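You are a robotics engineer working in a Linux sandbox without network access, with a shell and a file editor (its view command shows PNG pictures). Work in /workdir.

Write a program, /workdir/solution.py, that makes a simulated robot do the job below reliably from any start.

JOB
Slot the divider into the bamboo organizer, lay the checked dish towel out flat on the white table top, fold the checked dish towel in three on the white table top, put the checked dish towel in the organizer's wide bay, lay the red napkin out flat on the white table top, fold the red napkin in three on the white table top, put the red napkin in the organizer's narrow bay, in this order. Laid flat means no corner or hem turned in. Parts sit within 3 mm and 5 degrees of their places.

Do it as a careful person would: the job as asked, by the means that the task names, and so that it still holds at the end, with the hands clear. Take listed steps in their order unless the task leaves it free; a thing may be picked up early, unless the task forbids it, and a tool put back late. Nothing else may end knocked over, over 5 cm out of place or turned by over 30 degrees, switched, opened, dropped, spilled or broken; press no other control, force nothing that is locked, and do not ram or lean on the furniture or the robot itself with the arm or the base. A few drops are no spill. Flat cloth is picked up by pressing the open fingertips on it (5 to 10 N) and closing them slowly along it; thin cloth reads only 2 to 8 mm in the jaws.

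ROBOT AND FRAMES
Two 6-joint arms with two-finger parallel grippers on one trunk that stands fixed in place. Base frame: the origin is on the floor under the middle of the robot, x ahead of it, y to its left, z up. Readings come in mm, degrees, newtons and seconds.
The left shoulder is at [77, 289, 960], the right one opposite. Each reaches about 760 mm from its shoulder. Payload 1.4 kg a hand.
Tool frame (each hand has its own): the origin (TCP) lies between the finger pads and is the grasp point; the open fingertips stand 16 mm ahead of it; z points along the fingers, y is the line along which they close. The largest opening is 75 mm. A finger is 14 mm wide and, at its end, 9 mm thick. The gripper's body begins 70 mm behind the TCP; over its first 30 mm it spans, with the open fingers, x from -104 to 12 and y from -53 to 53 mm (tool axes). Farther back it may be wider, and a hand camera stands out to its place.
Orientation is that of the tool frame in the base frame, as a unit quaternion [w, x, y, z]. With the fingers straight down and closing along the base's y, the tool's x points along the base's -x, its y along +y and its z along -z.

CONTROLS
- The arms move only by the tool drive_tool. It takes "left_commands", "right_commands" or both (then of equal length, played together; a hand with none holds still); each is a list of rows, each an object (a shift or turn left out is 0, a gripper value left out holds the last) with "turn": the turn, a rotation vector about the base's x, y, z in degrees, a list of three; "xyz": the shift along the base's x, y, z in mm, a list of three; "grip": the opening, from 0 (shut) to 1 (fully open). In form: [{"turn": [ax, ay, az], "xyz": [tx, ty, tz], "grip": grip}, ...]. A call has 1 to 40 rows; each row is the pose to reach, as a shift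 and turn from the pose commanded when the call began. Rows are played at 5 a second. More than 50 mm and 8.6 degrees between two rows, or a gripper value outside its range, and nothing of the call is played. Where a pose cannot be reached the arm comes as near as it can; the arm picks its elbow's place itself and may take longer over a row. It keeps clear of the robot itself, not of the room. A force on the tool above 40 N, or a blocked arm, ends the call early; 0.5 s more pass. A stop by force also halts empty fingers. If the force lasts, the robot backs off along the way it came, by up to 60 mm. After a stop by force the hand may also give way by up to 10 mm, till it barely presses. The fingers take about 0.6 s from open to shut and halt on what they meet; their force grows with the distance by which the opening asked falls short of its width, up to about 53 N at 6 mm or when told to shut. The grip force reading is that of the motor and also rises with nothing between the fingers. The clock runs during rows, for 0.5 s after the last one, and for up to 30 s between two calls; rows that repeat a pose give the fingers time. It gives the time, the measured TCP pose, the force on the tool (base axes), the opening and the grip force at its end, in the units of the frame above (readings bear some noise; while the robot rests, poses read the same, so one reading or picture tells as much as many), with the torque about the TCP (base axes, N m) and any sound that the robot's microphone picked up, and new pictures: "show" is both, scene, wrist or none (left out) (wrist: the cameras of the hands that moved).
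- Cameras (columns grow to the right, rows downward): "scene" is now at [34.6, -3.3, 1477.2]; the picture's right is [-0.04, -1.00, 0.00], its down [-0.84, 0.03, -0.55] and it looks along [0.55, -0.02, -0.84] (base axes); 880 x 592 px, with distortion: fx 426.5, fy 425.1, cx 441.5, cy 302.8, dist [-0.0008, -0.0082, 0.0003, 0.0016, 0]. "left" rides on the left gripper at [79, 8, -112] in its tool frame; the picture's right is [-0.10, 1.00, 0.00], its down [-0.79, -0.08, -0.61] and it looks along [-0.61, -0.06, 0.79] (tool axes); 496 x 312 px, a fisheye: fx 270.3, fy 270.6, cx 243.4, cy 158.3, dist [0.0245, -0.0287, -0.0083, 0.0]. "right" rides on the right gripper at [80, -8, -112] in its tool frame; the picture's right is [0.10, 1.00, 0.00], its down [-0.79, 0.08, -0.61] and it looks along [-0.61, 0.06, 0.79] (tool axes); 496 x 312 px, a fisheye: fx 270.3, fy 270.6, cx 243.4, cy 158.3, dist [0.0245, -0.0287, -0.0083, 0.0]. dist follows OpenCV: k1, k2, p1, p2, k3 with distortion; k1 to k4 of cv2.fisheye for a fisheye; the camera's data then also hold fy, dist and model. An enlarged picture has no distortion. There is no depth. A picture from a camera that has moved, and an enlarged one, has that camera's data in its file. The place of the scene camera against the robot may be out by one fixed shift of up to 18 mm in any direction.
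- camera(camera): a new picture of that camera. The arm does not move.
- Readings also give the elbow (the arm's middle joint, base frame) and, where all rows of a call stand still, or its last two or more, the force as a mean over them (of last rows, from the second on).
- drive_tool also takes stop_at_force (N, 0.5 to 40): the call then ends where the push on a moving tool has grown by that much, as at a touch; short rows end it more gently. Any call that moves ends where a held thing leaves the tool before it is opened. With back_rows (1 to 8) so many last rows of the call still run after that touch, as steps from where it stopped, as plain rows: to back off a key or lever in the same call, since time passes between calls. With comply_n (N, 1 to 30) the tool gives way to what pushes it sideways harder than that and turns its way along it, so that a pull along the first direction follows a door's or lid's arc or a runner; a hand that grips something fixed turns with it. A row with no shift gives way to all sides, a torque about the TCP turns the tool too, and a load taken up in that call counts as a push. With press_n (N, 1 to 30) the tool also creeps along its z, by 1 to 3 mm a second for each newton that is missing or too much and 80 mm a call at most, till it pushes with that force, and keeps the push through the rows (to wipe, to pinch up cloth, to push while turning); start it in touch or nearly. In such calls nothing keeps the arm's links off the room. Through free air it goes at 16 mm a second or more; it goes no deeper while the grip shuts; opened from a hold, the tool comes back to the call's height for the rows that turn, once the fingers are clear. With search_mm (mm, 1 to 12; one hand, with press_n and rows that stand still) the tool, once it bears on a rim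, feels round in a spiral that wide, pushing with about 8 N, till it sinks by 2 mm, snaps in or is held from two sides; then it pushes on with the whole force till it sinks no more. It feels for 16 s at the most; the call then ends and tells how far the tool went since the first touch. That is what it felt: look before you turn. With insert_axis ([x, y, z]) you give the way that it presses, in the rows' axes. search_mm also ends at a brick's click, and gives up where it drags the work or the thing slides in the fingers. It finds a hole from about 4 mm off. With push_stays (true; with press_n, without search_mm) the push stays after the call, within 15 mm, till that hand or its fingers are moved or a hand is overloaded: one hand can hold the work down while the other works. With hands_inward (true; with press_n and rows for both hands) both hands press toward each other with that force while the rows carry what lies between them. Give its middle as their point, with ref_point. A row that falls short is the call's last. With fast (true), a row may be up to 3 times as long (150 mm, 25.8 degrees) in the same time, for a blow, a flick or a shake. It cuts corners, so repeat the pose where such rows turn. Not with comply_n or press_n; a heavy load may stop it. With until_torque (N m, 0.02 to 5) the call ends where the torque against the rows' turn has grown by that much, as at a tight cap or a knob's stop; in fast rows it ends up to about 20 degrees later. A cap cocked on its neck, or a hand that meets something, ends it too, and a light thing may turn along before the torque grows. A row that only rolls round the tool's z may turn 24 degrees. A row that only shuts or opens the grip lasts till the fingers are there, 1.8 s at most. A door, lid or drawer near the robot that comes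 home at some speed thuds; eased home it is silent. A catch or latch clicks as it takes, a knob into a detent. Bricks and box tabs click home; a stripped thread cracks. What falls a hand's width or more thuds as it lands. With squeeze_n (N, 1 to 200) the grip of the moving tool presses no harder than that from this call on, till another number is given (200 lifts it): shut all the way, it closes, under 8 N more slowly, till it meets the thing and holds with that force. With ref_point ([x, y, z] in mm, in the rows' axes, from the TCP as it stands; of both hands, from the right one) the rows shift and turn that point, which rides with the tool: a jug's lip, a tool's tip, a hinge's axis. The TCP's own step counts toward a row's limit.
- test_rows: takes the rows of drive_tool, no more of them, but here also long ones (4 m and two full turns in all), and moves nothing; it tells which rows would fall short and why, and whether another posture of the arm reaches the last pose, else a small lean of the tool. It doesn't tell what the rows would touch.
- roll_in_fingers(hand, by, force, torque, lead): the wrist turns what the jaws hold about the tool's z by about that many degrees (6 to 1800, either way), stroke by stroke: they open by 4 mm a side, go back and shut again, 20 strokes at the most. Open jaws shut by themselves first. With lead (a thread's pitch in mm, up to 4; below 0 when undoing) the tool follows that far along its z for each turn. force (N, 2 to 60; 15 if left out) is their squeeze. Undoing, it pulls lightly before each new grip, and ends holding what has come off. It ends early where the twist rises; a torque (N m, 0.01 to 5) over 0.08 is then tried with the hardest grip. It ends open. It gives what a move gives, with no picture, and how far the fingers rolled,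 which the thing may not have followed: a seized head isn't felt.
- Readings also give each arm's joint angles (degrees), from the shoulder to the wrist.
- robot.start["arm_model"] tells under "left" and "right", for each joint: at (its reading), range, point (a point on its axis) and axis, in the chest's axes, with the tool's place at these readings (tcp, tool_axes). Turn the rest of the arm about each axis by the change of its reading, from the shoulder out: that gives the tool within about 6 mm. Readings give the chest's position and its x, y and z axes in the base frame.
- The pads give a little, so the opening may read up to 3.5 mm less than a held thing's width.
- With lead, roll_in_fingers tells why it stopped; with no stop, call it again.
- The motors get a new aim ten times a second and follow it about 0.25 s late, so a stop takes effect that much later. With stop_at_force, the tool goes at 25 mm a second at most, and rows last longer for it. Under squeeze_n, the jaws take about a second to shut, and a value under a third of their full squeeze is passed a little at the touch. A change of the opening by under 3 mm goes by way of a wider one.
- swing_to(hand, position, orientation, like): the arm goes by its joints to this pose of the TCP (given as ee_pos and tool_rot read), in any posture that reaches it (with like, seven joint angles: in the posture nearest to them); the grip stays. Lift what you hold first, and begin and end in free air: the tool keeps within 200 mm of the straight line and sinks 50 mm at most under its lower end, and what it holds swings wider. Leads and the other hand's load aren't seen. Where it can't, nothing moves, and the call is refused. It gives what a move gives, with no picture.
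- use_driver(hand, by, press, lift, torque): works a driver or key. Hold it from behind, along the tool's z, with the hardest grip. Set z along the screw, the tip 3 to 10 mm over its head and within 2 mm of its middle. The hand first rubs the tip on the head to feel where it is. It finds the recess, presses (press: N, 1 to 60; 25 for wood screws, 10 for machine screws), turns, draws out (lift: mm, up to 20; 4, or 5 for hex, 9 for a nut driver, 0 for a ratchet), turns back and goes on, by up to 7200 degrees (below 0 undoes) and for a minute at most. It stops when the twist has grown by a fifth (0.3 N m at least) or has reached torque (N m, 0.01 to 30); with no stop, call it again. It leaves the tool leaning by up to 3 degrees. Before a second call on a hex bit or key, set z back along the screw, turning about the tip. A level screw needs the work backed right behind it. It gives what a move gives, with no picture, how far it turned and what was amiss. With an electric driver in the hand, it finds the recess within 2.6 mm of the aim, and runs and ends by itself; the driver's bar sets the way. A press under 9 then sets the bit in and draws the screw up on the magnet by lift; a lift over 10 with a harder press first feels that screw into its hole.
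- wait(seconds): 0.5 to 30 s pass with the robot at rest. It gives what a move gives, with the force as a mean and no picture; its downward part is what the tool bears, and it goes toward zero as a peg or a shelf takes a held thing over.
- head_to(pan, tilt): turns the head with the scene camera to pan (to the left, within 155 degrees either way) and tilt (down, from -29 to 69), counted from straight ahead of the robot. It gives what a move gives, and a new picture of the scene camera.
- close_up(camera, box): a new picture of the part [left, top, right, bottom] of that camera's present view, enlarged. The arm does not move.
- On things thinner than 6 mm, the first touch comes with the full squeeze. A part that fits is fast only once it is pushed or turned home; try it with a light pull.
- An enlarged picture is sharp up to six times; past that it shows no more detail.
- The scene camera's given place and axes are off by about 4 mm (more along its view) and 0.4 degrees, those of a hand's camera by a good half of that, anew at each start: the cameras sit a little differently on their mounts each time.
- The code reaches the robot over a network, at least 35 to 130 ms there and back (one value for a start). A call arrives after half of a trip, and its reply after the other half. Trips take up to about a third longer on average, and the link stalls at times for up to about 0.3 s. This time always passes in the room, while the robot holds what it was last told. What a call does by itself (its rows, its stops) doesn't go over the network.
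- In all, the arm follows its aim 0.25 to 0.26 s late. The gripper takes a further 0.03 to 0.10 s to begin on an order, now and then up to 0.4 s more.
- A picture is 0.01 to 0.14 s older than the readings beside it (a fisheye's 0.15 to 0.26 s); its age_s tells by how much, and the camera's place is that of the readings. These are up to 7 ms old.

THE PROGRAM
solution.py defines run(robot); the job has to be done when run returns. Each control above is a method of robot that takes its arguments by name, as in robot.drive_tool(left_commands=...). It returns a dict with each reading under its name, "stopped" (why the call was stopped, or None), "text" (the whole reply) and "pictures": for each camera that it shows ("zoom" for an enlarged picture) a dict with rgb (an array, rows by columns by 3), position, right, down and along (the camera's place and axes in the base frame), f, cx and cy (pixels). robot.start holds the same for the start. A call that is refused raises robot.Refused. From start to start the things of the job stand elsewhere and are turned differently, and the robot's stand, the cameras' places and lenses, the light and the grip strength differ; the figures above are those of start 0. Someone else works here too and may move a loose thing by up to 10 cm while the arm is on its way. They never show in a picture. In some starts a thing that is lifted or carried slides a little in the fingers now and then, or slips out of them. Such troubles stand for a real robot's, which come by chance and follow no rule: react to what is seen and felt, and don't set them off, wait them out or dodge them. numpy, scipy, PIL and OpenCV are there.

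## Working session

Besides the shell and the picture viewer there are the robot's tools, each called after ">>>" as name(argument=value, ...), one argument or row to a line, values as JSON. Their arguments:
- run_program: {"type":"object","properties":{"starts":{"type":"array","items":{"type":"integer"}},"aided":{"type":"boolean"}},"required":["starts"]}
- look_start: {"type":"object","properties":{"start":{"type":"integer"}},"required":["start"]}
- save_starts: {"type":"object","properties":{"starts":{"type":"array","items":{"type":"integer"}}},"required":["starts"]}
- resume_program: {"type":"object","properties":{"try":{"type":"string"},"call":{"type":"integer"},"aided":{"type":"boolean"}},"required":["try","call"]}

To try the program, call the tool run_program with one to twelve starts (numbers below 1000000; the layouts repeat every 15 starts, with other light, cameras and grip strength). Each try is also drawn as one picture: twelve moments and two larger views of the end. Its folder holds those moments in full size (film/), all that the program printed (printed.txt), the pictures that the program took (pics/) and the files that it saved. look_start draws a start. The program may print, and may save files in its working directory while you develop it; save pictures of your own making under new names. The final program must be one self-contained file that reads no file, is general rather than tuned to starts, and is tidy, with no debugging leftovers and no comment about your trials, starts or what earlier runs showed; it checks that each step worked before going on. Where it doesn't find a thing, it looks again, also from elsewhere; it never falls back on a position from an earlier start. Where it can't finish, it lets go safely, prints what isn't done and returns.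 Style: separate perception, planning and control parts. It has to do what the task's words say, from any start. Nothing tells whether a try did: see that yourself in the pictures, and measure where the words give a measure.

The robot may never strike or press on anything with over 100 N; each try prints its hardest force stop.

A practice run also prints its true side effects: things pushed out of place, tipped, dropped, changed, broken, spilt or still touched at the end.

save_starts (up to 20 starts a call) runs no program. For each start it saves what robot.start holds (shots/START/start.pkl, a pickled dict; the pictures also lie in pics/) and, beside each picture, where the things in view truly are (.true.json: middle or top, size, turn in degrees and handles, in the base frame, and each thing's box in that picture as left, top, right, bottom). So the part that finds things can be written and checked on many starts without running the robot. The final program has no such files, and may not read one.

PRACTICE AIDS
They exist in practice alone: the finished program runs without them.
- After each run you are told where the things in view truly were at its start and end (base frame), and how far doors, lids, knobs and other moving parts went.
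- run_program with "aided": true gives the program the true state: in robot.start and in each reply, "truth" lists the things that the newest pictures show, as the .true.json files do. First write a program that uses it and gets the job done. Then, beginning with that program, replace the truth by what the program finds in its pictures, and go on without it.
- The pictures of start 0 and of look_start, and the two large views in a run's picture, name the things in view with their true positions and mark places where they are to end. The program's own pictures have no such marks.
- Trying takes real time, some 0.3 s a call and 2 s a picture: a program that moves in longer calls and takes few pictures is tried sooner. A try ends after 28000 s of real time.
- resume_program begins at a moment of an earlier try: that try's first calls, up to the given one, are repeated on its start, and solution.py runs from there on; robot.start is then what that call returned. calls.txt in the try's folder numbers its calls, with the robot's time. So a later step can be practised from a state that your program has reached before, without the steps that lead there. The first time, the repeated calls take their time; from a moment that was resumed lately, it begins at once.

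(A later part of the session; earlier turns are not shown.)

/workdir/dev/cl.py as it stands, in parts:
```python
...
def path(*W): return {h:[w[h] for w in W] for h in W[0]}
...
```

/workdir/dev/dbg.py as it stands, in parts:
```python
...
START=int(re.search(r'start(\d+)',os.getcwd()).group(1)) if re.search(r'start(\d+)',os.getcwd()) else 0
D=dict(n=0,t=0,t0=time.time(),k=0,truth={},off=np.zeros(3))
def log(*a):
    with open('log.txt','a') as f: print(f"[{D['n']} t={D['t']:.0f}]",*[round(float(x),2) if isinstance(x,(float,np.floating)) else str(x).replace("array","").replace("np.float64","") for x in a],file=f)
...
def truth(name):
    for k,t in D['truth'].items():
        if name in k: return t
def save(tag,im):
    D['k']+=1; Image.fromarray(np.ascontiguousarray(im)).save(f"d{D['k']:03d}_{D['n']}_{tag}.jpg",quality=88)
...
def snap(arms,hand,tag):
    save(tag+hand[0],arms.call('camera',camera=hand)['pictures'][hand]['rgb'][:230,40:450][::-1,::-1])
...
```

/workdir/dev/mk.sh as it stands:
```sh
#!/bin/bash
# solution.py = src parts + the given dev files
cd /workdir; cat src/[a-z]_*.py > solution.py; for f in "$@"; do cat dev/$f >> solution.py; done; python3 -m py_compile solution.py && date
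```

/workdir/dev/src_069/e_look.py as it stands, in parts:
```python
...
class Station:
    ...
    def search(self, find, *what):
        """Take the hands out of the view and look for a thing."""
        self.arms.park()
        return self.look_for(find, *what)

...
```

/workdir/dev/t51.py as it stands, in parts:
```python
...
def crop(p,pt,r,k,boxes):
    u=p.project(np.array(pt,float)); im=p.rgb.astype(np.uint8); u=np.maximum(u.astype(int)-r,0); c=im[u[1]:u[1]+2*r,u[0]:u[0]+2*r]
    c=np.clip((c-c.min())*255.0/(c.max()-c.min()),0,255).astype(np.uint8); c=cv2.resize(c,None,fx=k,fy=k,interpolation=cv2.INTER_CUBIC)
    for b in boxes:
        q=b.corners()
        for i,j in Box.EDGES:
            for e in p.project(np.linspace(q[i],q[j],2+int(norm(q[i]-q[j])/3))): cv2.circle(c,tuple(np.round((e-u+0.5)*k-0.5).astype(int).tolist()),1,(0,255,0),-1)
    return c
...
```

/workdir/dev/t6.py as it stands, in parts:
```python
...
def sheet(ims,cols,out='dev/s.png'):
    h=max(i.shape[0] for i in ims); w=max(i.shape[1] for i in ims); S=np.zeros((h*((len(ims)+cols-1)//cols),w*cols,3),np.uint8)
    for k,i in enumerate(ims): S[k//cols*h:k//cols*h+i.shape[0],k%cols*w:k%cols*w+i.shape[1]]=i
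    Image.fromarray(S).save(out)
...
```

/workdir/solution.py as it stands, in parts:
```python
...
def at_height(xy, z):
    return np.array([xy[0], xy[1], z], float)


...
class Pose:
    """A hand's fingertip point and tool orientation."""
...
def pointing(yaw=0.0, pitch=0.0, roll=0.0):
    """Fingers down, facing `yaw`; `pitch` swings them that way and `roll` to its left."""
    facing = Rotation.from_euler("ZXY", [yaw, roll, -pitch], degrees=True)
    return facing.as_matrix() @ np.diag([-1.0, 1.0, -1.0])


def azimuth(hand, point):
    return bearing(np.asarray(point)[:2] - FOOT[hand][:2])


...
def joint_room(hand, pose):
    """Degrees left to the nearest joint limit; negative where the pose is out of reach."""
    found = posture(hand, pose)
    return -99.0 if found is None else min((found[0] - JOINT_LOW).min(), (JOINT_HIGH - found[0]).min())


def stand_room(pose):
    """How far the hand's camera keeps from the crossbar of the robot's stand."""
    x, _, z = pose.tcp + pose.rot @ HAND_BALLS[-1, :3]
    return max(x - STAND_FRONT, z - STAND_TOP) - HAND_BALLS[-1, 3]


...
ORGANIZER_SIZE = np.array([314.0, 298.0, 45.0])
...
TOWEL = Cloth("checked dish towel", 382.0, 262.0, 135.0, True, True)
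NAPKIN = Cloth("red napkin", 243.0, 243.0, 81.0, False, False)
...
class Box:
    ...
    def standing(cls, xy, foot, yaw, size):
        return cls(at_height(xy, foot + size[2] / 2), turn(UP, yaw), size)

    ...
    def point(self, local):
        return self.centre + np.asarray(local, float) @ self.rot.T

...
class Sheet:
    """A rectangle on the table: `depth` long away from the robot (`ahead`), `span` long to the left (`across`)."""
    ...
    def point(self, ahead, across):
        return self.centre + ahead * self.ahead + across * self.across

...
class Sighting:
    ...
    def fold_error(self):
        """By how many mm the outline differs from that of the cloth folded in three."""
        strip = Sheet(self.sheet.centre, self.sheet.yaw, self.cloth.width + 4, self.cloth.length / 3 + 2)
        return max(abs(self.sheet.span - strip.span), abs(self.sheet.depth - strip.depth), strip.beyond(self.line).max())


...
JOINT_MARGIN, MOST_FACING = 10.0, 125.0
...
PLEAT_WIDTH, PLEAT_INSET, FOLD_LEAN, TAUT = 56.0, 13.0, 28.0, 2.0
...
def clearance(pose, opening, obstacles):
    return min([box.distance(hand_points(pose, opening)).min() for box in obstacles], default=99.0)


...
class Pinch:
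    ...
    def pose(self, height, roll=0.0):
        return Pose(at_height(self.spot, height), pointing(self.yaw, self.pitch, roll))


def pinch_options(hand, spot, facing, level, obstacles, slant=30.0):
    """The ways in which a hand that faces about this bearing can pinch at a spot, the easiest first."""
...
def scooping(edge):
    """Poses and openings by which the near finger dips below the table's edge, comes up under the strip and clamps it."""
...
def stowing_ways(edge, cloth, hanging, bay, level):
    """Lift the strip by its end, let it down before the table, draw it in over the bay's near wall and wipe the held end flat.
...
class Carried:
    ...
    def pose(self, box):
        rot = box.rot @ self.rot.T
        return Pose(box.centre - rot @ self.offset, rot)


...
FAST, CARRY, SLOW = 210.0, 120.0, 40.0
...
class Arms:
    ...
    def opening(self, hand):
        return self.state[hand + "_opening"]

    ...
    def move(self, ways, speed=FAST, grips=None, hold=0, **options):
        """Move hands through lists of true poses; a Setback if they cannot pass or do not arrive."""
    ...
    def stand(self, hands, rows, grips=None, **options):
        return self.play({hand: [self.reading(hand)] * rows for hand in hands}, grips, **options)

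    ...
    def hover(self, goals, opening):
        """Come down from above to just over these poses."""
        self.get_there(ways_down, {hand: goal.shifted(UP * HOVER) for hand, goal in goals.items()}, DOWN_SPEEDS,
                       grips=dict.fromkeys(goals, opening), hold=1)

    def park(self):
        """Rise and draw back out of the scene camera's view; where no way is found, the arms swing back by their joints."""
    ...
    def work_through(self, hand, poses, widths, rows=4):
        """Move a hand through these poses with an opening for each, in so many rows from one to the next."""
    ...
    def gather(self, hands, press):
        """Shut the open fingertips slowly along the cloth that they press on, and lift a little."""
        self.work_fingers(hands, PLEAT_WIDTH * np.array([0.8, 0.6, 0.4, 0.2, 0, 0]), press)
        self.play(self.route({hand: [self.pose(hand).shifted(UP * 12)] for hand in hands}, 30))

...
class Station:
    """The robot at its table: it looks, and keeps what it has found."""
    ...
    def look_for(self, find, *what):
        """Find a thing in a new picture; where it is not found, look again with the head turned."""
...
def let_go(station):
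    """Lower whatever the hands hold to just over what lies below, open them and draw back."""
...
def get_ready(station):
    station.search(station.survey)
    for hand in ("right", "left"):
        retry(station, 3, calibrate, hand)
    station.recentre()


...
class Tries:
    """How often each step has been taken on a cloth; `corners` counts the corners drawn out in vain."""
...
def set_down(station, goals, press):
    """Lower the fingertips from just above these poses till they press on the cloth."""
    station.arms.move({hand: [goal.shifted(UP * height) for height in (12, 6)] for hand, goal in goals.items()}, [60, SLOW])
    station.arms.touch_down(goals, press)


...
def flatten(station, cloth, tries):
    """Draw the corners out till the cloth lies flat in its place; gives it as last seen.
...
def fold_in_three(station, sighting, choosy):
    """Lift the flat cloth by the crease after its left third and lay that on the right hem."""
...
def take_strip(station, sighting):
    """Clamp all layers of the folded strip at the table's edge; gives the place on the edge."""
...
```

View /workdir/dev/s.png

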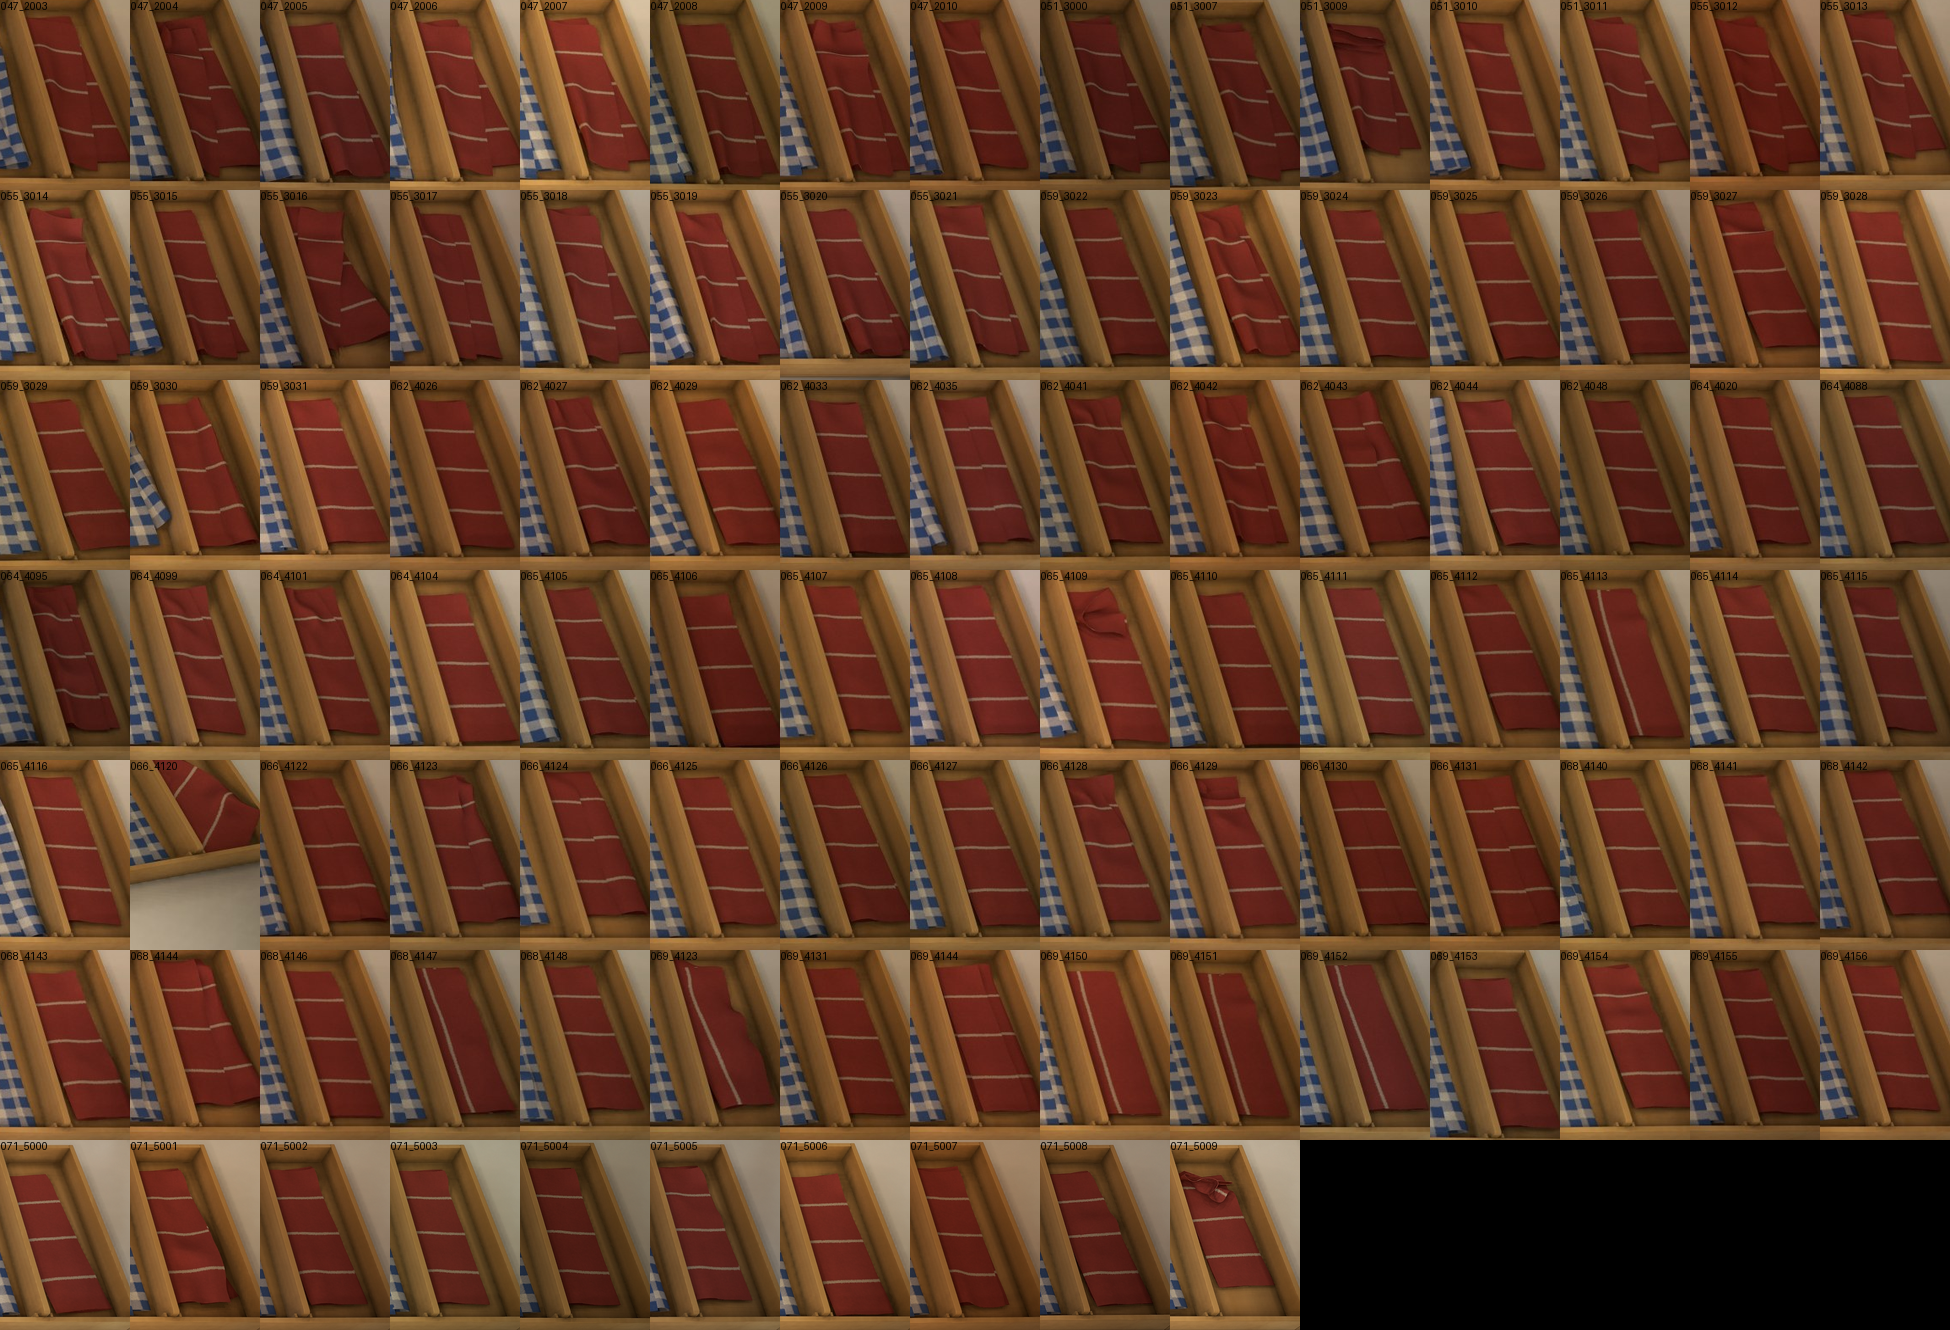

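```bash
cd /workdir; python3 - <<'E'
import glob,os,re
from PIL import Image, ImageDraw
ds=['051_start3009','059_start3027','065_start4109','066_start4129','069_start4155']
tags=['clampr','lowr','laidr','openr','wipedr','done']
w,h=330,230; S=Image.new('RGB',(len(tags)*w,h*len(ds))); D=ImageDraw.Draw(S)
for r,d in enumerate(ds):
    for c,t in enumerate(tags):
        f=sorted(glob.glob(f'runs/{d}/d*_{t}.jpg'))
        if not f: continue
        im=Image.open(f[-1]); W,H=im.size
        if t!='done': im=im.crop((40,0,370,230))
        S.paste(im.resize((w,h)),(c*w,r*h)); D.text((c*w+1,r*h),d+' '+t,fill=(0,255,0))
    L=[l.strip() for l in open(f'runs/{d}/log.txt') if re.search('clamped|hanging|hang |laid|in bay',l)]
    print(d); print('\n'.join(L[-5:]))
S.save('dev/s.png')
E
```

```text
051_start3009
[283 t=425] clamped 2.8
[285 t=425] hanging 221.79 bite 21.21
[290 t=435] hang 2.8
[298 t=448] in bay 16.07 96.82 24.06 15.23 [68.3  0. ]
[310 t=465] in bay 58.03 24.94 24.02 15.62 [0. 0.]
059_start3027
[300 t=462] clamped 2.8
[302 t=462] hanging 221.32 bite 21.68
[307 t=473] hang 2.5
[312 t=484] laid [ 584.1 -408.6  762.5] 2.5
[324 t=493] in bay 44.36 8.58 24.51 3.77 [0. 0.]
065_start4109
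[381 t=556] hanging 225.72 bite 20.0
[386 t=566] hang 2.5
[389 t=576] laid [ 586.1 -406.8  761.2] 2.5
[401 t=585] in bay 56.13 -10.96 25.79 13.74 [-36.1   0. ]
[413 t=599] in bay 25.16 23.08 25.83 16.44 [0. 0.]
066_start4129
[390 t=556] clamped 2.5
[392 t=556] hanging 224.26 bite 20.0
[397 t=566] hang 2.5
[400 t=576] laid [ 579.8 -409.3  763.7] 2.5
[412 t=589] in bay 32.91 18.9 25.56 16.67 [0. 0.]
069_start4155
[507 t=770] clamped 2.3
[509 t=770] hanging 221.15 bite 21.85
[514 t=781] hang 2.5
[517 t=790] laid [ 577.3 -409.6  763.9] 2.4
[529 t=800] in bay 33.26 17.75 26.08 12.78 [0. 0.]
```

View /workdir/dev/s.png

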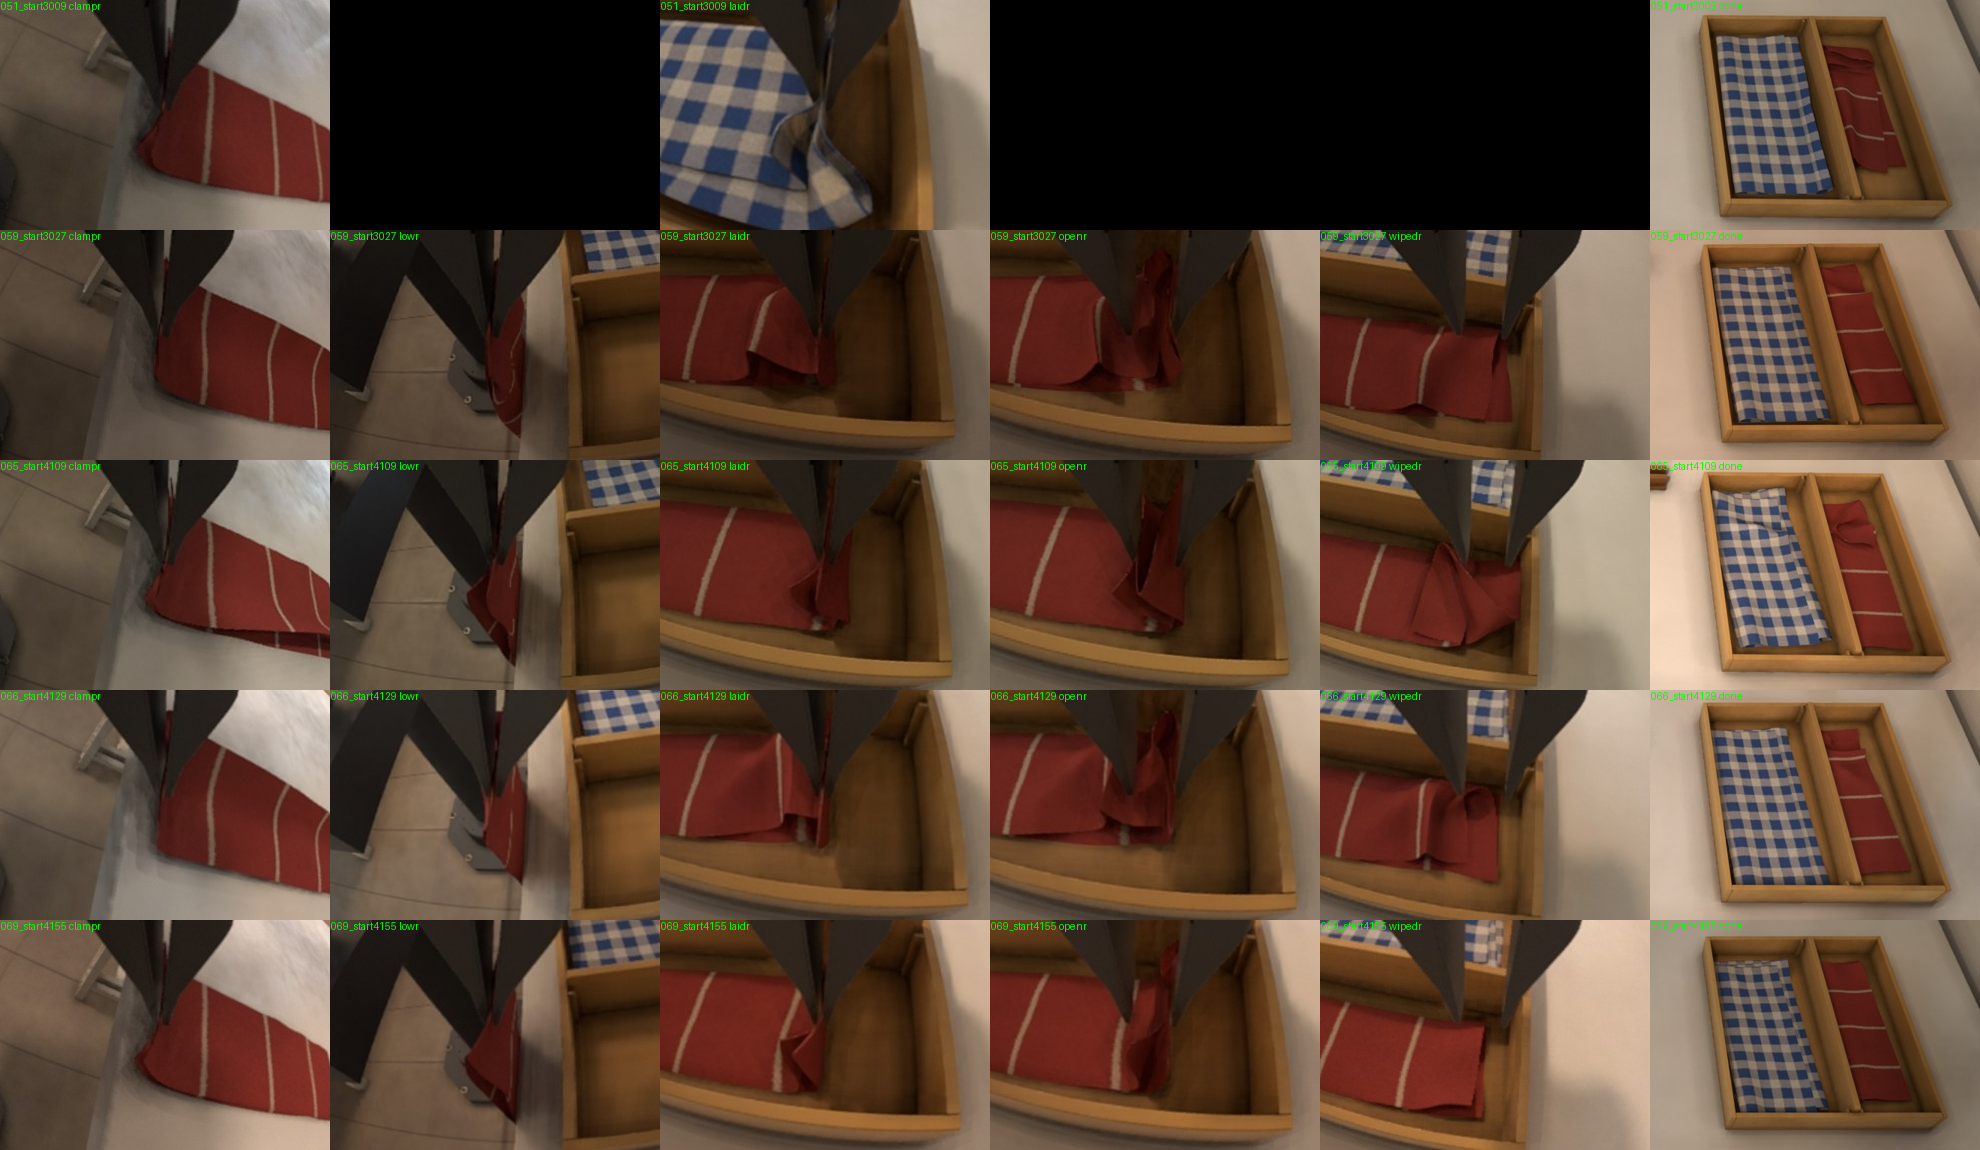

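```bash
cd /workdir; cat dev/y2.py; cat > dev/y25.py <<'E'

def dump_towel(S):
    A=S.arms; s=S.search(S.find_cloth,TOWEL)
    p=pinch_options('right',s.middle,azimuth('right',s.middle),S.level,S.obstacles)[0]
    A.hover({'right':p.pose(S.level+20)},PLEAT_WIDTH); set_down(S,{'right':p.pose(S.level+15)},7); A.gather(['right'],7)
    P=lambda x,y,h:Pose(at_height([x,y],S.level+h),pointing(azimuth('right',[x,y]),15))
    A.move({'right':[P(450,20,270),P(470,-370,270),P(490,-370,90)]},[CARRY,FAST,CARRY],hold=1); A.stand(['right'],3,{'right':40}); A.park()

def lay_test(S,s,v,bay,level):
    A,cloth=S.arms,s.cloth
    edge=take_strip(S,s)
    tail=S.look_for(S.find_cloth,cloth,4).line[:,0]
    hanging=np.clip(np.percentile(tail,92)-A.pose('right').tip[0],cloth.width-70,cloth.width-20)
    rising,crossing,laying,wiping=stowing_ways(edge,cloth,hanging,bay,level)
    A.move({'right':rising},100,hold=2); A.errors['right'].trim[:]=0
    A.move({'right':crossing[1:]+laying[:4]},CARRY)
    def L(ahead,height,least=0):
        choice=[Pose(at_height(bay.point(ahead,0),level+height),pointing(bay.yaw+across,0,-roll)) for across in (90,82,74) for roll in np.arange(least,60.0,2.0)]
        return max(choice,key=lambda pose:min(joint_room('right',pose),JOINT_MARGIN))
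    end=hanging-cloth.width/2
    tails={0:laying[5:],2:laying[5:],1:[L(end-70,60,-10),L(end-8,40)],4:[L(end-70,72,-10),L(end-15,55)]}[v]
    A.move({'right':laying[4:5]+tails},80,hold=2)
    log('laid',v,A.pose('right').tip-D['off'],np.degrees(np.arcsin(A.pose('right').rot[0,2])),A.opening('right')); snap(A,'right',f'laid{v}')
    if v==0: A.stand(['right'],3,{'right':22}); A.move({'right':wiping},60)
    if v==1: A.stand(['right'],3,{'right':30}); A.move({'right':[L(end+15,48),L(end+15,90)]},60)
    if v==2: A.work_through('right',[tails[-1],L(end+14,20)],[3,31]); A.move({'right':[L(end+14,90)]},60)
    if v==4: A.work_through('right',[tails[-1],L(end+10,55)],[3,40],3); A.move({'right':[L(end+10,90)]},60)

@guarded
def run(robot):
    S=Station(robot); get_ready(S); d=S.search(S.find_divider); S.rest=Box(d.centre,d.rot,d.size+[0,36,10])
    dump_towel(S)
    S.find_organizer=lambda:None
    tries,k,folded=Tries(),START,False
    bay=Sheet(np.array([S.front+145,-85.0]),0.0,300.0,110.0)
    while time.time()-D['t0']<1320:
        try:
            s=S.search(S.find_cloth,NAPKIN,6)
            if folded and s.fold_error()<30:
                v=(0,1,2,4)[k%4]; k+=1; t0=truth('napkin')
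                lay_test(S,s,v,bay,S.level-5)
                s=S.search(S.find_cloth,NAPKIN,6); t=truth('napkin')
                log('RESULT',json.dumps(dict(v=v,depth=s.sheet.depth,span=s.sheet.span,err=s.fold_error(),x=[float(s.line[:,0].min()-bay.centre[0]),float(s.line[:,0].max()-bay.centre[0])],top=t['top_z']-740,before=t0['top_z']-740,c=t['corners'],k=D['k'])))
            else:
                tries=Tries(folds=int(folded)); s=flatten(S,NAPKIN,tries); folded=True; fold_in_three(S,s,False)
        except Setback:
            let_go(S)
E
dev/mk.sh dbg.py y25.py; python3 - <<'E'
import sys; sys.path.insert(0,'/workdir')
import importlib.util
src=open('/workdir/solution.py').read().split('# ---- dev hooks')[0]; g={'log':lambda *a:None,'__name__':'__main__'}; exec(src,g); globals().update(g)
for name,bay,level,edge in (('fake',Sheet(np.array([440.,-85]),0.,300.,110.),735,[295,-85,740]),('fake0',Sheet(np.array([440.,-85]),0.,300.,110.),735,[295,70,740]),('real',Sheet(np.array([485.,-406]),0.,300.,115.),740,[295,70,740])):
    W=stowing_ways(np.array(edge,float),NAPKIN,221,bay,level)
    print(name,[[(p.tip.round().astype(int).tolist(),int(np.degrees(np.arcsin(p.rot[0,2]))),int(joint_room('right',p)),int(stand_room(p))) for p in w] for w in W])
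print([(int(joint_room('right',p)),int(stand_room(p)),int(clearance(p,w,[Box.standing([485,-322],740,0,ORGANIZER_SIZE)]))) for p,w in zip(*scooping(np.array([295,-85,740.])))])
E
```

```text
_run=run
@guarded
def run(robot):
    _run(robot)
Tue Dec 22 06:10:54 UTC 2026
fake [[([305, -85, 806], 31, 43, 45), ([355, -85, 981], 31, 31, 220)], [([345, -115, 1036], 31, 20, 275), ([270, -85, 1031], 26, 10, 275)], [([263, -85, 1006], 18, 10, 257), ([253, -85, 956], 2, 10, 213), ([253, -85, 855], 0, 31, 113), ([250, -85, 833], -19, 19, 100), ([350, -85, 827], -16, 12, 191), ([470, -85, 790], -3, 13, 284), ([520, -85, 765], 2, 11, 320), ([540, -85, 755], 6, 10, 331)], [([554, -85, 761], 10, 13, 337), ([554, -85, 825], 12, 10, 332)]]
fake0 [[([305, 70, 806], 31, 46, 45), ([355, 70, 981], 31, 10, 220)], [([345, 40, 1036], 39, 12, 265), ([270, -85, 1031], 26, 10, 275)], [([263, -85, 1006], 18, 10, 257), ([253, -85, 956], 2, 10, 213), ([253, -85, 855], 0, 31, 113), ([250, -85, 833], -19, 19, 100), ([350, -85, 827], -16, 12, 191), ([470, -85, 790], -3, 13, 284), ([520, -85, 765], 2, 11, 320), ([540, -85, 755], 6, 10, 331)], [([554, -85, 761], 10, 13, 337), ([554, -85, 825], 12, 10, 332)]]
real [[([305, 70, 806], 31, 46, 45), ([355, 70, 981], 31, 10, 220)], [([345, 40, 1036], 39, 12, 265), ([315, -406, 1036], 24, 10, 282)], [([263, -406, 1011], 17, 11, 262), ([253, -406, 961], 3, 10, 218), ([253, -406, 860], 0, 10, 118), ([295, -406, 838], -19, 16, 145), ([395, -406, 832], -18, 11, 241), ([514, -406, 795], -8, 10, 338), ([564, -406, 770], 0, 17, 370), ([584, -406, 760], 2, 12, 385)], [([599, -406, 766], 6, 14, 391), ([599, -406, 830], 8, 12, 386)]]
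[(46, 47, 87), (43, 47, 81), (42, 56, 81), (41, 49, 81), (41, 41, 81), (40, 39, 83), (40, 38, 84)]
```

>>> run_program(
  starts=[4297,4301,4303,4304,4312,4316,4318,4319,4327,4331,4333,4334],
  aided=true,
)

```text
start 4297: the program ran to its end; ended at 661 s after 407 calls; force stops 0; side effects: none; picture: runs/072_start4297/film.png
truly, at the start (base frame, mm): bamboo divider middle [704.0, -12.0, 772.0], turned -117.0 degrees; checked dish towel middle [470.0, 50.0, 759.0]; white table top top [635.0, -22.0, 740.0], turned 90.0 degrees; organizer's wide bay top [485.0, -260.0, 744.0], turned 0.0 degrees; red napkin middle [466.0, 354.0, 762.0]; organizer's narrow bay top [485.0, -406.0, 744.0], turned 0.0 degrees; bamboo organizer middle [485.0, -322.0, 762.0], turned 0.0 degrees
truly, at the end (base frame, mm): bamboo divider middle [704.0, -12.0, 772.0], turned -117.0 degrees; checked dish towel middle [481.0, -369.0, 772.0]; white table top top [635.0, -22.0, 740.0], turned 90.0 degrees; organizer's wide bay top [485.0, -260.0, 744.0], turned 0.0 degrees; red napkin middle [436.0, -83.0, 741.0]; bamboo organizer middle [485.0, -322.0, 762.0], turned 0.0 degrees

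start 4301: the program ran to its end; ended at 767 s after 487 calls; force stops 0; side effects: none; picture: runs/072_start4301/film.png
truly, at the start (base frame, mm): bamboo divider middle [722.0, -64.0, 772.0], turned -88.0 degrees; checked dish towel middle [470.0, 49.0, 759.0]; white table top top [635.0, -22.0, 740.0], turned 90.0 degrees; organizer's wide bay top [485.0, -261.0, 744.0], turned 0.0 degrees; red napkin middle [466.0, 353.0, 762.0]; organizer's narrow bay top [485.0, -407.0, 744.0], turned 0.0 degrees; bamboo organizer middle [485.0, -322.0, 762.0], turned 0.0 degrees
truly, at the end (base frame, mm): bamboo divider middle [722.0, -64.0, 772.0], turned -88.0 degrees; checked dish towel middle [475.0, -381.0, 769.0]; white table top top [635.0, -22.0, 740.0], turned 90.0 degrees; organizer's wide bay top [485.0, -261.0, 744.0], turned 0.0 degrees; red napkin middle [462.0, 77.0, 741.0]; organizer's narrow bay top [485.0, -407.0, 744.0], turned 0.0 degrees; bamboo organizer middle [485.0, -322.0, 762.0], turned 0.0 degrees

start 4303: the program ran to its end; ended at 643 s after 396 calls; force stops 0; side effects: none; picture: runs/072_start4303/film.png
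truly, at the start (base frame, mm): bamboo divider middle [693.0, 1.0, 772.0], turned -64.0 degrees; checked dish towel middle [470.0, 49.0, 759.0]; white table top top [635.0, -22.0, 740.0], turned 90.0 degrees; organizer's wide bay top [485.0, -261.0, 744.0], turned 0.0 degrees; red napkin middle [466.0, 353.0, 762.0]; organizer's narrow bay top [485.0, -407.0, 744.0], turned 0.0 degrees; bamboo organizer middle [485.0, -322.0, 762.0], turned 0.0 degrees
truly, at the end (base frame, mm): bamboo divider middle [693.0, 1.0, 772.0], turned -64.0 degrees; checked dish towel middle [483.0, -379.0, 776.0]; white table top top [635.0, -22.0, 740.0], turned 90.0 degrees; organizer's wide bay top [485.0, -261.0, 744.0], turned 0.0 degrees; red napkin middle [444.0, -77.0, 743.0]; bamboo organizer middle [485.0, -322.0, 762.0], turned 0.0 degrees

start 4304: the program ran to its end; ended at 721 s after 473 calls; force stops 0; side effects: none; picture: runs/072_start4304/film.png
truly, at the start (base frame, mm): bamboo divider middle [673.0, -45.0, 772.0], turned -90.0 degrees; checked dish towel middle [470.0, 49.0, 759.0]; white table top top [635.0, -22.0, 740.0], turned 90.0 degrees; organizer's wide bay top [485.0, -261.0, 744.0], turned 0.0 degrees; red napkin middle [466.0, 353.0, 762.0]; organizer's narrow bay top [485.0, -407.0, 744.0], turned 0.0 degrees; bamboo organizer middle [485.0, -322.0, 762.0], turned 0.0 degrees; slotted rest middle [673.0, -45.0, 751.0], turned -90.0 degrees
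truly, at the end (base frame, mm): bamboo divider middle [673.0, -45.0, 772.0], turned -90.0 degrees; checked dish towel middle [476.0, -374.0, 773.0]; white table top top [635.0, -22.0, 740.0], turned 90.0 degrees; organizer's wide bay top [485.0, -261.0, 744.0], turned 0.0 degrees; red napkin middle [446.0, 89.0, 741.0]; bamboo organizer middle [485.0, -322.0, 762.0], turned 0.0 degrees

start 4312: the program ran to its end; ended at 649 s after 397 calls; force stops 0; side effects: none; picture: runs/072_start4312/film.png
truly, at the start (base frame, mm): bamboo divider middle [704.0, -12.0, 772.0], turned -117.0 degrees; checked dish towel middle [470.0, 50.0, 759.0]; white table top top [635.0, -22.0, 740.0], turned 90.0 degrees; organizer's wide bay top [485.0, -260.0, 744.0], turned 0.0 degrees; red napkin middle [466.0, 354.0, 762.0]; organizer's narrow bay top [485.0, -406.0, 744.0], turned 0.0 degrees; bamboo organizer middle [485.0, -322.0, 762.0], turned 0.0 degrees
truly, at the end (base frame, mm): bamboo divider middle [704.0, -12.0, 772.0], turned -117.0 degrees; checked dish towel middle [469.0, -380.0, 778.0]; white table top top [635.0, -22.0, 740.0], turned 90.0 degrees; organizer's wide bay top [485.0, -260.0, 744.0], turned 0.0 degrees; red napkin middle [449.0, -79.0, 742.0]; organizer's narrow bay top [485.0, -406.0, 744.0], turned 0.0 degrees; bamboo organizer middle [485.0, -322.0, 762.0], turned 0.0 degrees

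start 4316: the program ran to its end; ended at 952 s after 598 calls; force stops 0; side effects: none; picture: runs/072_start4316/film.png
truly, at the start (base frame, mm): bamboo divider middle [722.0, -64.0, 772.0], turned -88.0 degrees; checked dish towel middle [470.0, 49.0, 759.0]; white table top top [635.0, -22.0, 740.0], turned 90.0 degrees; organizer's wide bay top [485.0, -261.0, 744.0], turned 0.0 degrees; red napkin middle [466.0, 353.0, 762.0]; organizer's narrow bay top [485.0, -407.0, 744.0], turned 0.0 degrees; bamboo organizer middle [485.0, -322.0, 762.0], turned 0.0 degrees
truly, at the end (base frame, mm): bamboo divider middle [722.0, -64.0, 772.0], turned -88.0 degrees; checked dish towel middle [468.0, -385.0, 771.0]; white table top top [635.0, -22.0, 740.0], turned 90.0 degrees; organizer's wide bay top [485.0, -261.0, 744.0], turned 0.0 degrees; red napkin middle [467.0, 118.0, 741.0]; bamboo organizer middle [485.0, -322.0, 762.0], turned 0.0 degrees

start 4318: the program ran to its end; ended at 595 s after 367 calls; force stops 0; side effects: none; picture: runs/072_start4318/film.png
truly, at the start (base frame, mm): bamboo divider middle [693.0, 1.0, 772.0], turned -64.0 degrees; checked dish towel middle [470.0, 49.0, 759.0]; white table top top [635.0, -22.0, 740.0], turned 90.0 degrees; organizer's wide bay top [485.0, -261.0, 744.0], turned 0.0 degrees; red napkin middle [466.0, 353.0, 762.0]; organizer's narrow bay top [485.0, -407.0, 744.0], turned 0.0 degrees; bamboo organizer middle [485.0, -322.0, 762.0], turned 0.0 degrees
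truly, at the end (base frame, mm): bamboo divider middle [693.0, 1.0, 772.0], turned -64.0 degrees; checked dish towel middle [488.0, -372.0, 781.0]; white table top top [635.0, -22.0, 740.0], turned 90.0 degrees; organizer's wide bay top [485.0, -261.0, 744.0], turned 0.0 degrees; red napkin middle [455.0, -84.0, 741.0]; bamboo organizer middle [485.0, -322.0, 762.0], turned 0.0 degrees

start 4319: the program ran to its end; ended at 767 s after 478 calls; force stops 0; side effects: none; picture: runs/072_start4319/film.png
truly, at the start (base frame, mm): bamboo divider middle [673.0, -45.0, 772.0], turned -90.0 degrees; checked dish towel middle [470.0, 49.0, 759.0]; white table top top [635.0, -22.0, 740.0], turned 90.0 degrees; organizer's wide bay top [485.0, -261.0, 744.0], turned 0.0 degrees; red napkin middle [466.0, 353.0, 762.0]; organizer's narrow bay top [485.0, -407.0, 744.0], turned 0.0 degrees; bamboo organizer middle [485.0, -322.0, 762.0], turned 0.0 degrees; slotted rest middle [673.0, -45.0, 751.0], turned -90.0 degrees
truly, at the end (base frame, mm): bamboo divider middle [673.0, -45.0, 772.0], turned -90.0 degrees; checked dish towel middle [474.0, -364.0, 766.0]; white table top top [635.0, -22.0, 740.0], turned 90.0 degrees; organizer's wide bay top [485.0, -261.0, 744.0], turned 0.0 degrees; red napkin middle [449.0, 77.0, 743.0]; bamboo organizer middle [485.0, -322.0, 762.0], turned 0.0 degrees

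start 4327: the program ran to its end; ended at 653 s after 391 calls; force stops 0; side effects: none; picture: runs/072_start4327/film.png
truly, at the start (base frame, mm): bamboo divider middle [704.0, -12.0, 772.0], turned -117.0 degrees; checked dish towel middle [470.0, 50.0, 759.0]; white table top top [635.0, -22.0, 740.0], turned 90.0 degrees; organizer's wide bay top [485.0, -260.0, 744.0], turned 0.0 degrees; red napkin middle [466.0, 354.0, 762.0]; organizer's narrow bay top [485.0, -406.0, 744.0], turned 0.0 degrees; bamboo organizer middle [485.0, -322.0, 762.0], turned 0.0 degrees
truly, at the end (base frame, mm): bamboo divider middle [704.0, -12.0, 772.0], turned -117.0 degrees; checked dish towel middle [478.0, -386.0, 776.0]; white table top top [635.0, -22.0, 740.0], turned 90.0 degrees; organizer's wide bay top [485.0, -260.0, 744.0], turned 0.0 degrees; red napkin middle [467.0, -73.0, 741.0]; bamboo organizer middle [485.0, -322.0, 762.0], turned 0.0 degrees

start 4331: the program ran to its end; ended at 640 s after 386 calls; force stops 0; side effects: none; picture: runs/072_start4331/film.png
truly, at the start (base frame, mm): bamboo divider middle [722.0, -64.0, 772.0], turned -88.0 degrees; checked dish towel middle [470.0, 50.0, 759.0]; white table top top [635.0, -22.0, 740.0], turned 90.0 degrees; organizer's wide bay top [485.0, -260.0, 744.0], turned 0.0 degrees; red napkin middle [466.0, 354.0, 762.0]; organizer's narrow bay top [485.0, -406.0, 744.0], turned 0.0 degrees; bamboo organizer middle [485.0, -322.0, 762.0], turned 0.0 degrees
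truly, at the end (base frame, mm): bamboo divider middle [722.0, -64.0, 772.0], turned -88.0 degrees; checked dish towel middle [480.0, -386.0, 771.0]; white table top top [635.0, -22.0, 740.0], turned 90.0 degrees; organizer's wide bay top [485.0, -260.0, 744.0], turned 0.0 degrees; red napkin middle [449.0, -77.0, 741.0]; bamboo organizer middle [485.0, -322.0, 762.0], turned 0.0 degrees

start 4333: the program ran to its end; ended at 651 s after 410 calls; force stops 0; side effects: none; picture: runs/072_start4333/film.png
truly, at the start (base frame, mm): bamboo divider middle [693.0, 1.0, 772.0], turned -64.0 degrees; checked dish towel middle [470.0, 49.0, 759.0]; white table top top [635.0, -22.0, 740.0], turned 90.0 degrees; organizer's wide bay top [485.0, -261.0, 744.0], turned 0.0 degrees; red napkin middle [466.0, 353.0, 762.0]; organizer's narrow bay top [485.0, -407.0, 744.0], turned 0.0 degrees; bamboo organizer middle [485.0, -322.0, 762.0], turned 0.0 degrees
truly, at the end (base frame, mm): bamboo divider middle [693.0, 1.0, 772.0], turned -64.0 degrees; checked dish towel middle [442.0, -355.0, 764.0]; white table top top [635.0, -22.0, 740.0], turned 90.0 degrees; organizer's wide bay top [485.0, -261.0, 744.0], turned 0.0 degrees; red napkin middle [448.0, -76.0, 741.0]; organizer's narrow bay top [485.0, -407.0, 744.0], turned 0.0 degrees; bamboo organizer middle [485.0, -322.0, 762.0], turned 0.0 degrees

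start 4334: the program ran to its end; ended at 1398 s after 871 calls; force stops 0; side effects: none; picture: runs/072_start4334/film.png
truly, at the start (base frame, mm): bamboo divider middle [673.0, -45.0, 772.0], turned -90.0 degrees; checked dish towel middle [470.0, 49.0, 759.0]; white table top top [635.0, -22.0, 740.0], turned 90.0 degrees; organizer's wide bay top [485.0, -261.0, 744.0], turned 0.0 degrees; red napkin middle [466.0, 353.0, 762.0]; organizer's narrow bay top [485.0, -407.0, 744.0], turned 0.0 degrees; bamboo organizer middle [485.0, -322.0, 762.0], turned 0.0 degrees; slotted rest middle [673.0, -45.0, 751.0], turned -90.0 degrees
truly, at the end (base frame, mm): bamboo divider middle [673.0, -45.0, 772.0], turned -90.0 degrees; checked dish towel middle [468.0, -361.0, 778.0]; white table top top [635.0, -22.0, 740.0], turned 90.0 degrees; organizer's wide bay top [485.0, -261.0, 744.0], turned 0.0 degrees; red napkin middle [453.0, 175.0, 744.0]; bamboo organizer middle [485.0, -322.0, 762.0], turned 0.0 degrees
```

```bash
cd /workdir; cp dev/solution_071.py solution.py; cat > dev/r72.py <<'E'
import glob,json,re,sys,numpy as np
from PIL import Image, ImageDraw
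R=[]
for d in sorted(glob.glob('/workdir/runs/072_*')):
    for l in open(d+'/log.txt'):
        if 'RESULT' in l:
            r=json.loads(l.split('RESULT')[1]); r['d']=d; R.append(r)
print(len(R))
for v in (0,1,2,4):
    Q=[r for r in R if r['v']==v]
    print(v,len(Q),'depth',np.sort([int(r['depth']) for r in Q]).tolist()); print('   top',np.sort([int(r['top']) for r in Q]).tolist()); print('   near',np.sort([int(r['x'][0]) for r in Q]).tolist())
w,h=62,160; n=max(sum(r['v']==v for r in R) for v in (0,1,2,4)); S=Image.new('RGB',(n*w,4*h)); D=ImageDraw.Draw(S)
for i,v in enumerate((0,1,2,4)):
    for j,r in enumerate([r for r in R if r['v']==v]):
        im=Image.open(glob.glob(r['d']+f"/d{r['k']:03d}_*lookr.jpg")[0]); W,H=im.size; im=im.crop((22,15,W-22,H-15)).resize((w,h),Image.LANCZOS); S.paste(im,(j*w,i*h)); D.text((j*w,i*h+h-11),f"{v} {r['d'][-2:]} {r['top']:.0f}",fill=(0,0,255))
S.save('/workdir/dev/s.png'); print(S.size)
E
python3 dev/r72.py; grep -h SETBACK runs/072_*/log.txt | sed 's/.*SETBACK//' | sort | uniq -c
```

```text
69
0 18 depth [240, 241, 241, 241, 241, 241, 242, 242, 242, 242, 242, 243, 243, 244, 244, 244, 244, 245]
   top [7, 8, 8, 10, 10, 10, 10, 11, 14, 14, 14, 21, 23, 24, 24, 26, 27, 29]
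   near [-132, -121, -119, -119, -117, -116, -115, -115, -114, -111, -110, -105, -101, -101, -100, -100, -99, -97]
1 16 depth [206, 243, 243, 243, 243, 243, 244, 244, 244, 244, 244, 244, 244, 245, 245, 246]
   top [5, 6, 6, 6, 6, 6, 7, 7, 7, 7, 8, 8, 8, 9, 12, 25]
   near [-121, -120, -119, -118, -117, -117, -116, -115, -115, -114, -114, -113, -112, -111, -109, -106]
2 16 depth [240, 241, 241, 241, 242, 242, 242, 242, 242, 243, 243, 243, 244, 244, 244, 245]
   top [7, 7, 10, 10, 11, 11, 11, 12, 12, 13, 13, 14, 21, 27, 27, 28]
   near [-130, -127, -125, -120, -119, -116, -115, -114, -114, -112, -112, -106, -106, -104, -101, -97]
4 19 depth [205, 207, 243, 243, 243, 244, 244, 244, 244, 244, 244, 244, 245, 245, 245, 245, 245, 245, 246]
   top [6, 6, 6, 7, 7, 7, 7, 8, 8, 8, 9, 9, 10, 10, 17, 34, 38, 39, 39]
   near [-120, -119, -119, -119, -119, -119, -118, -118, -118, -117, -116, -116, -114, -114, -114, -112, -106, -100, -98]
(1178, 640)
      2  the red napkin does not lie flat
```

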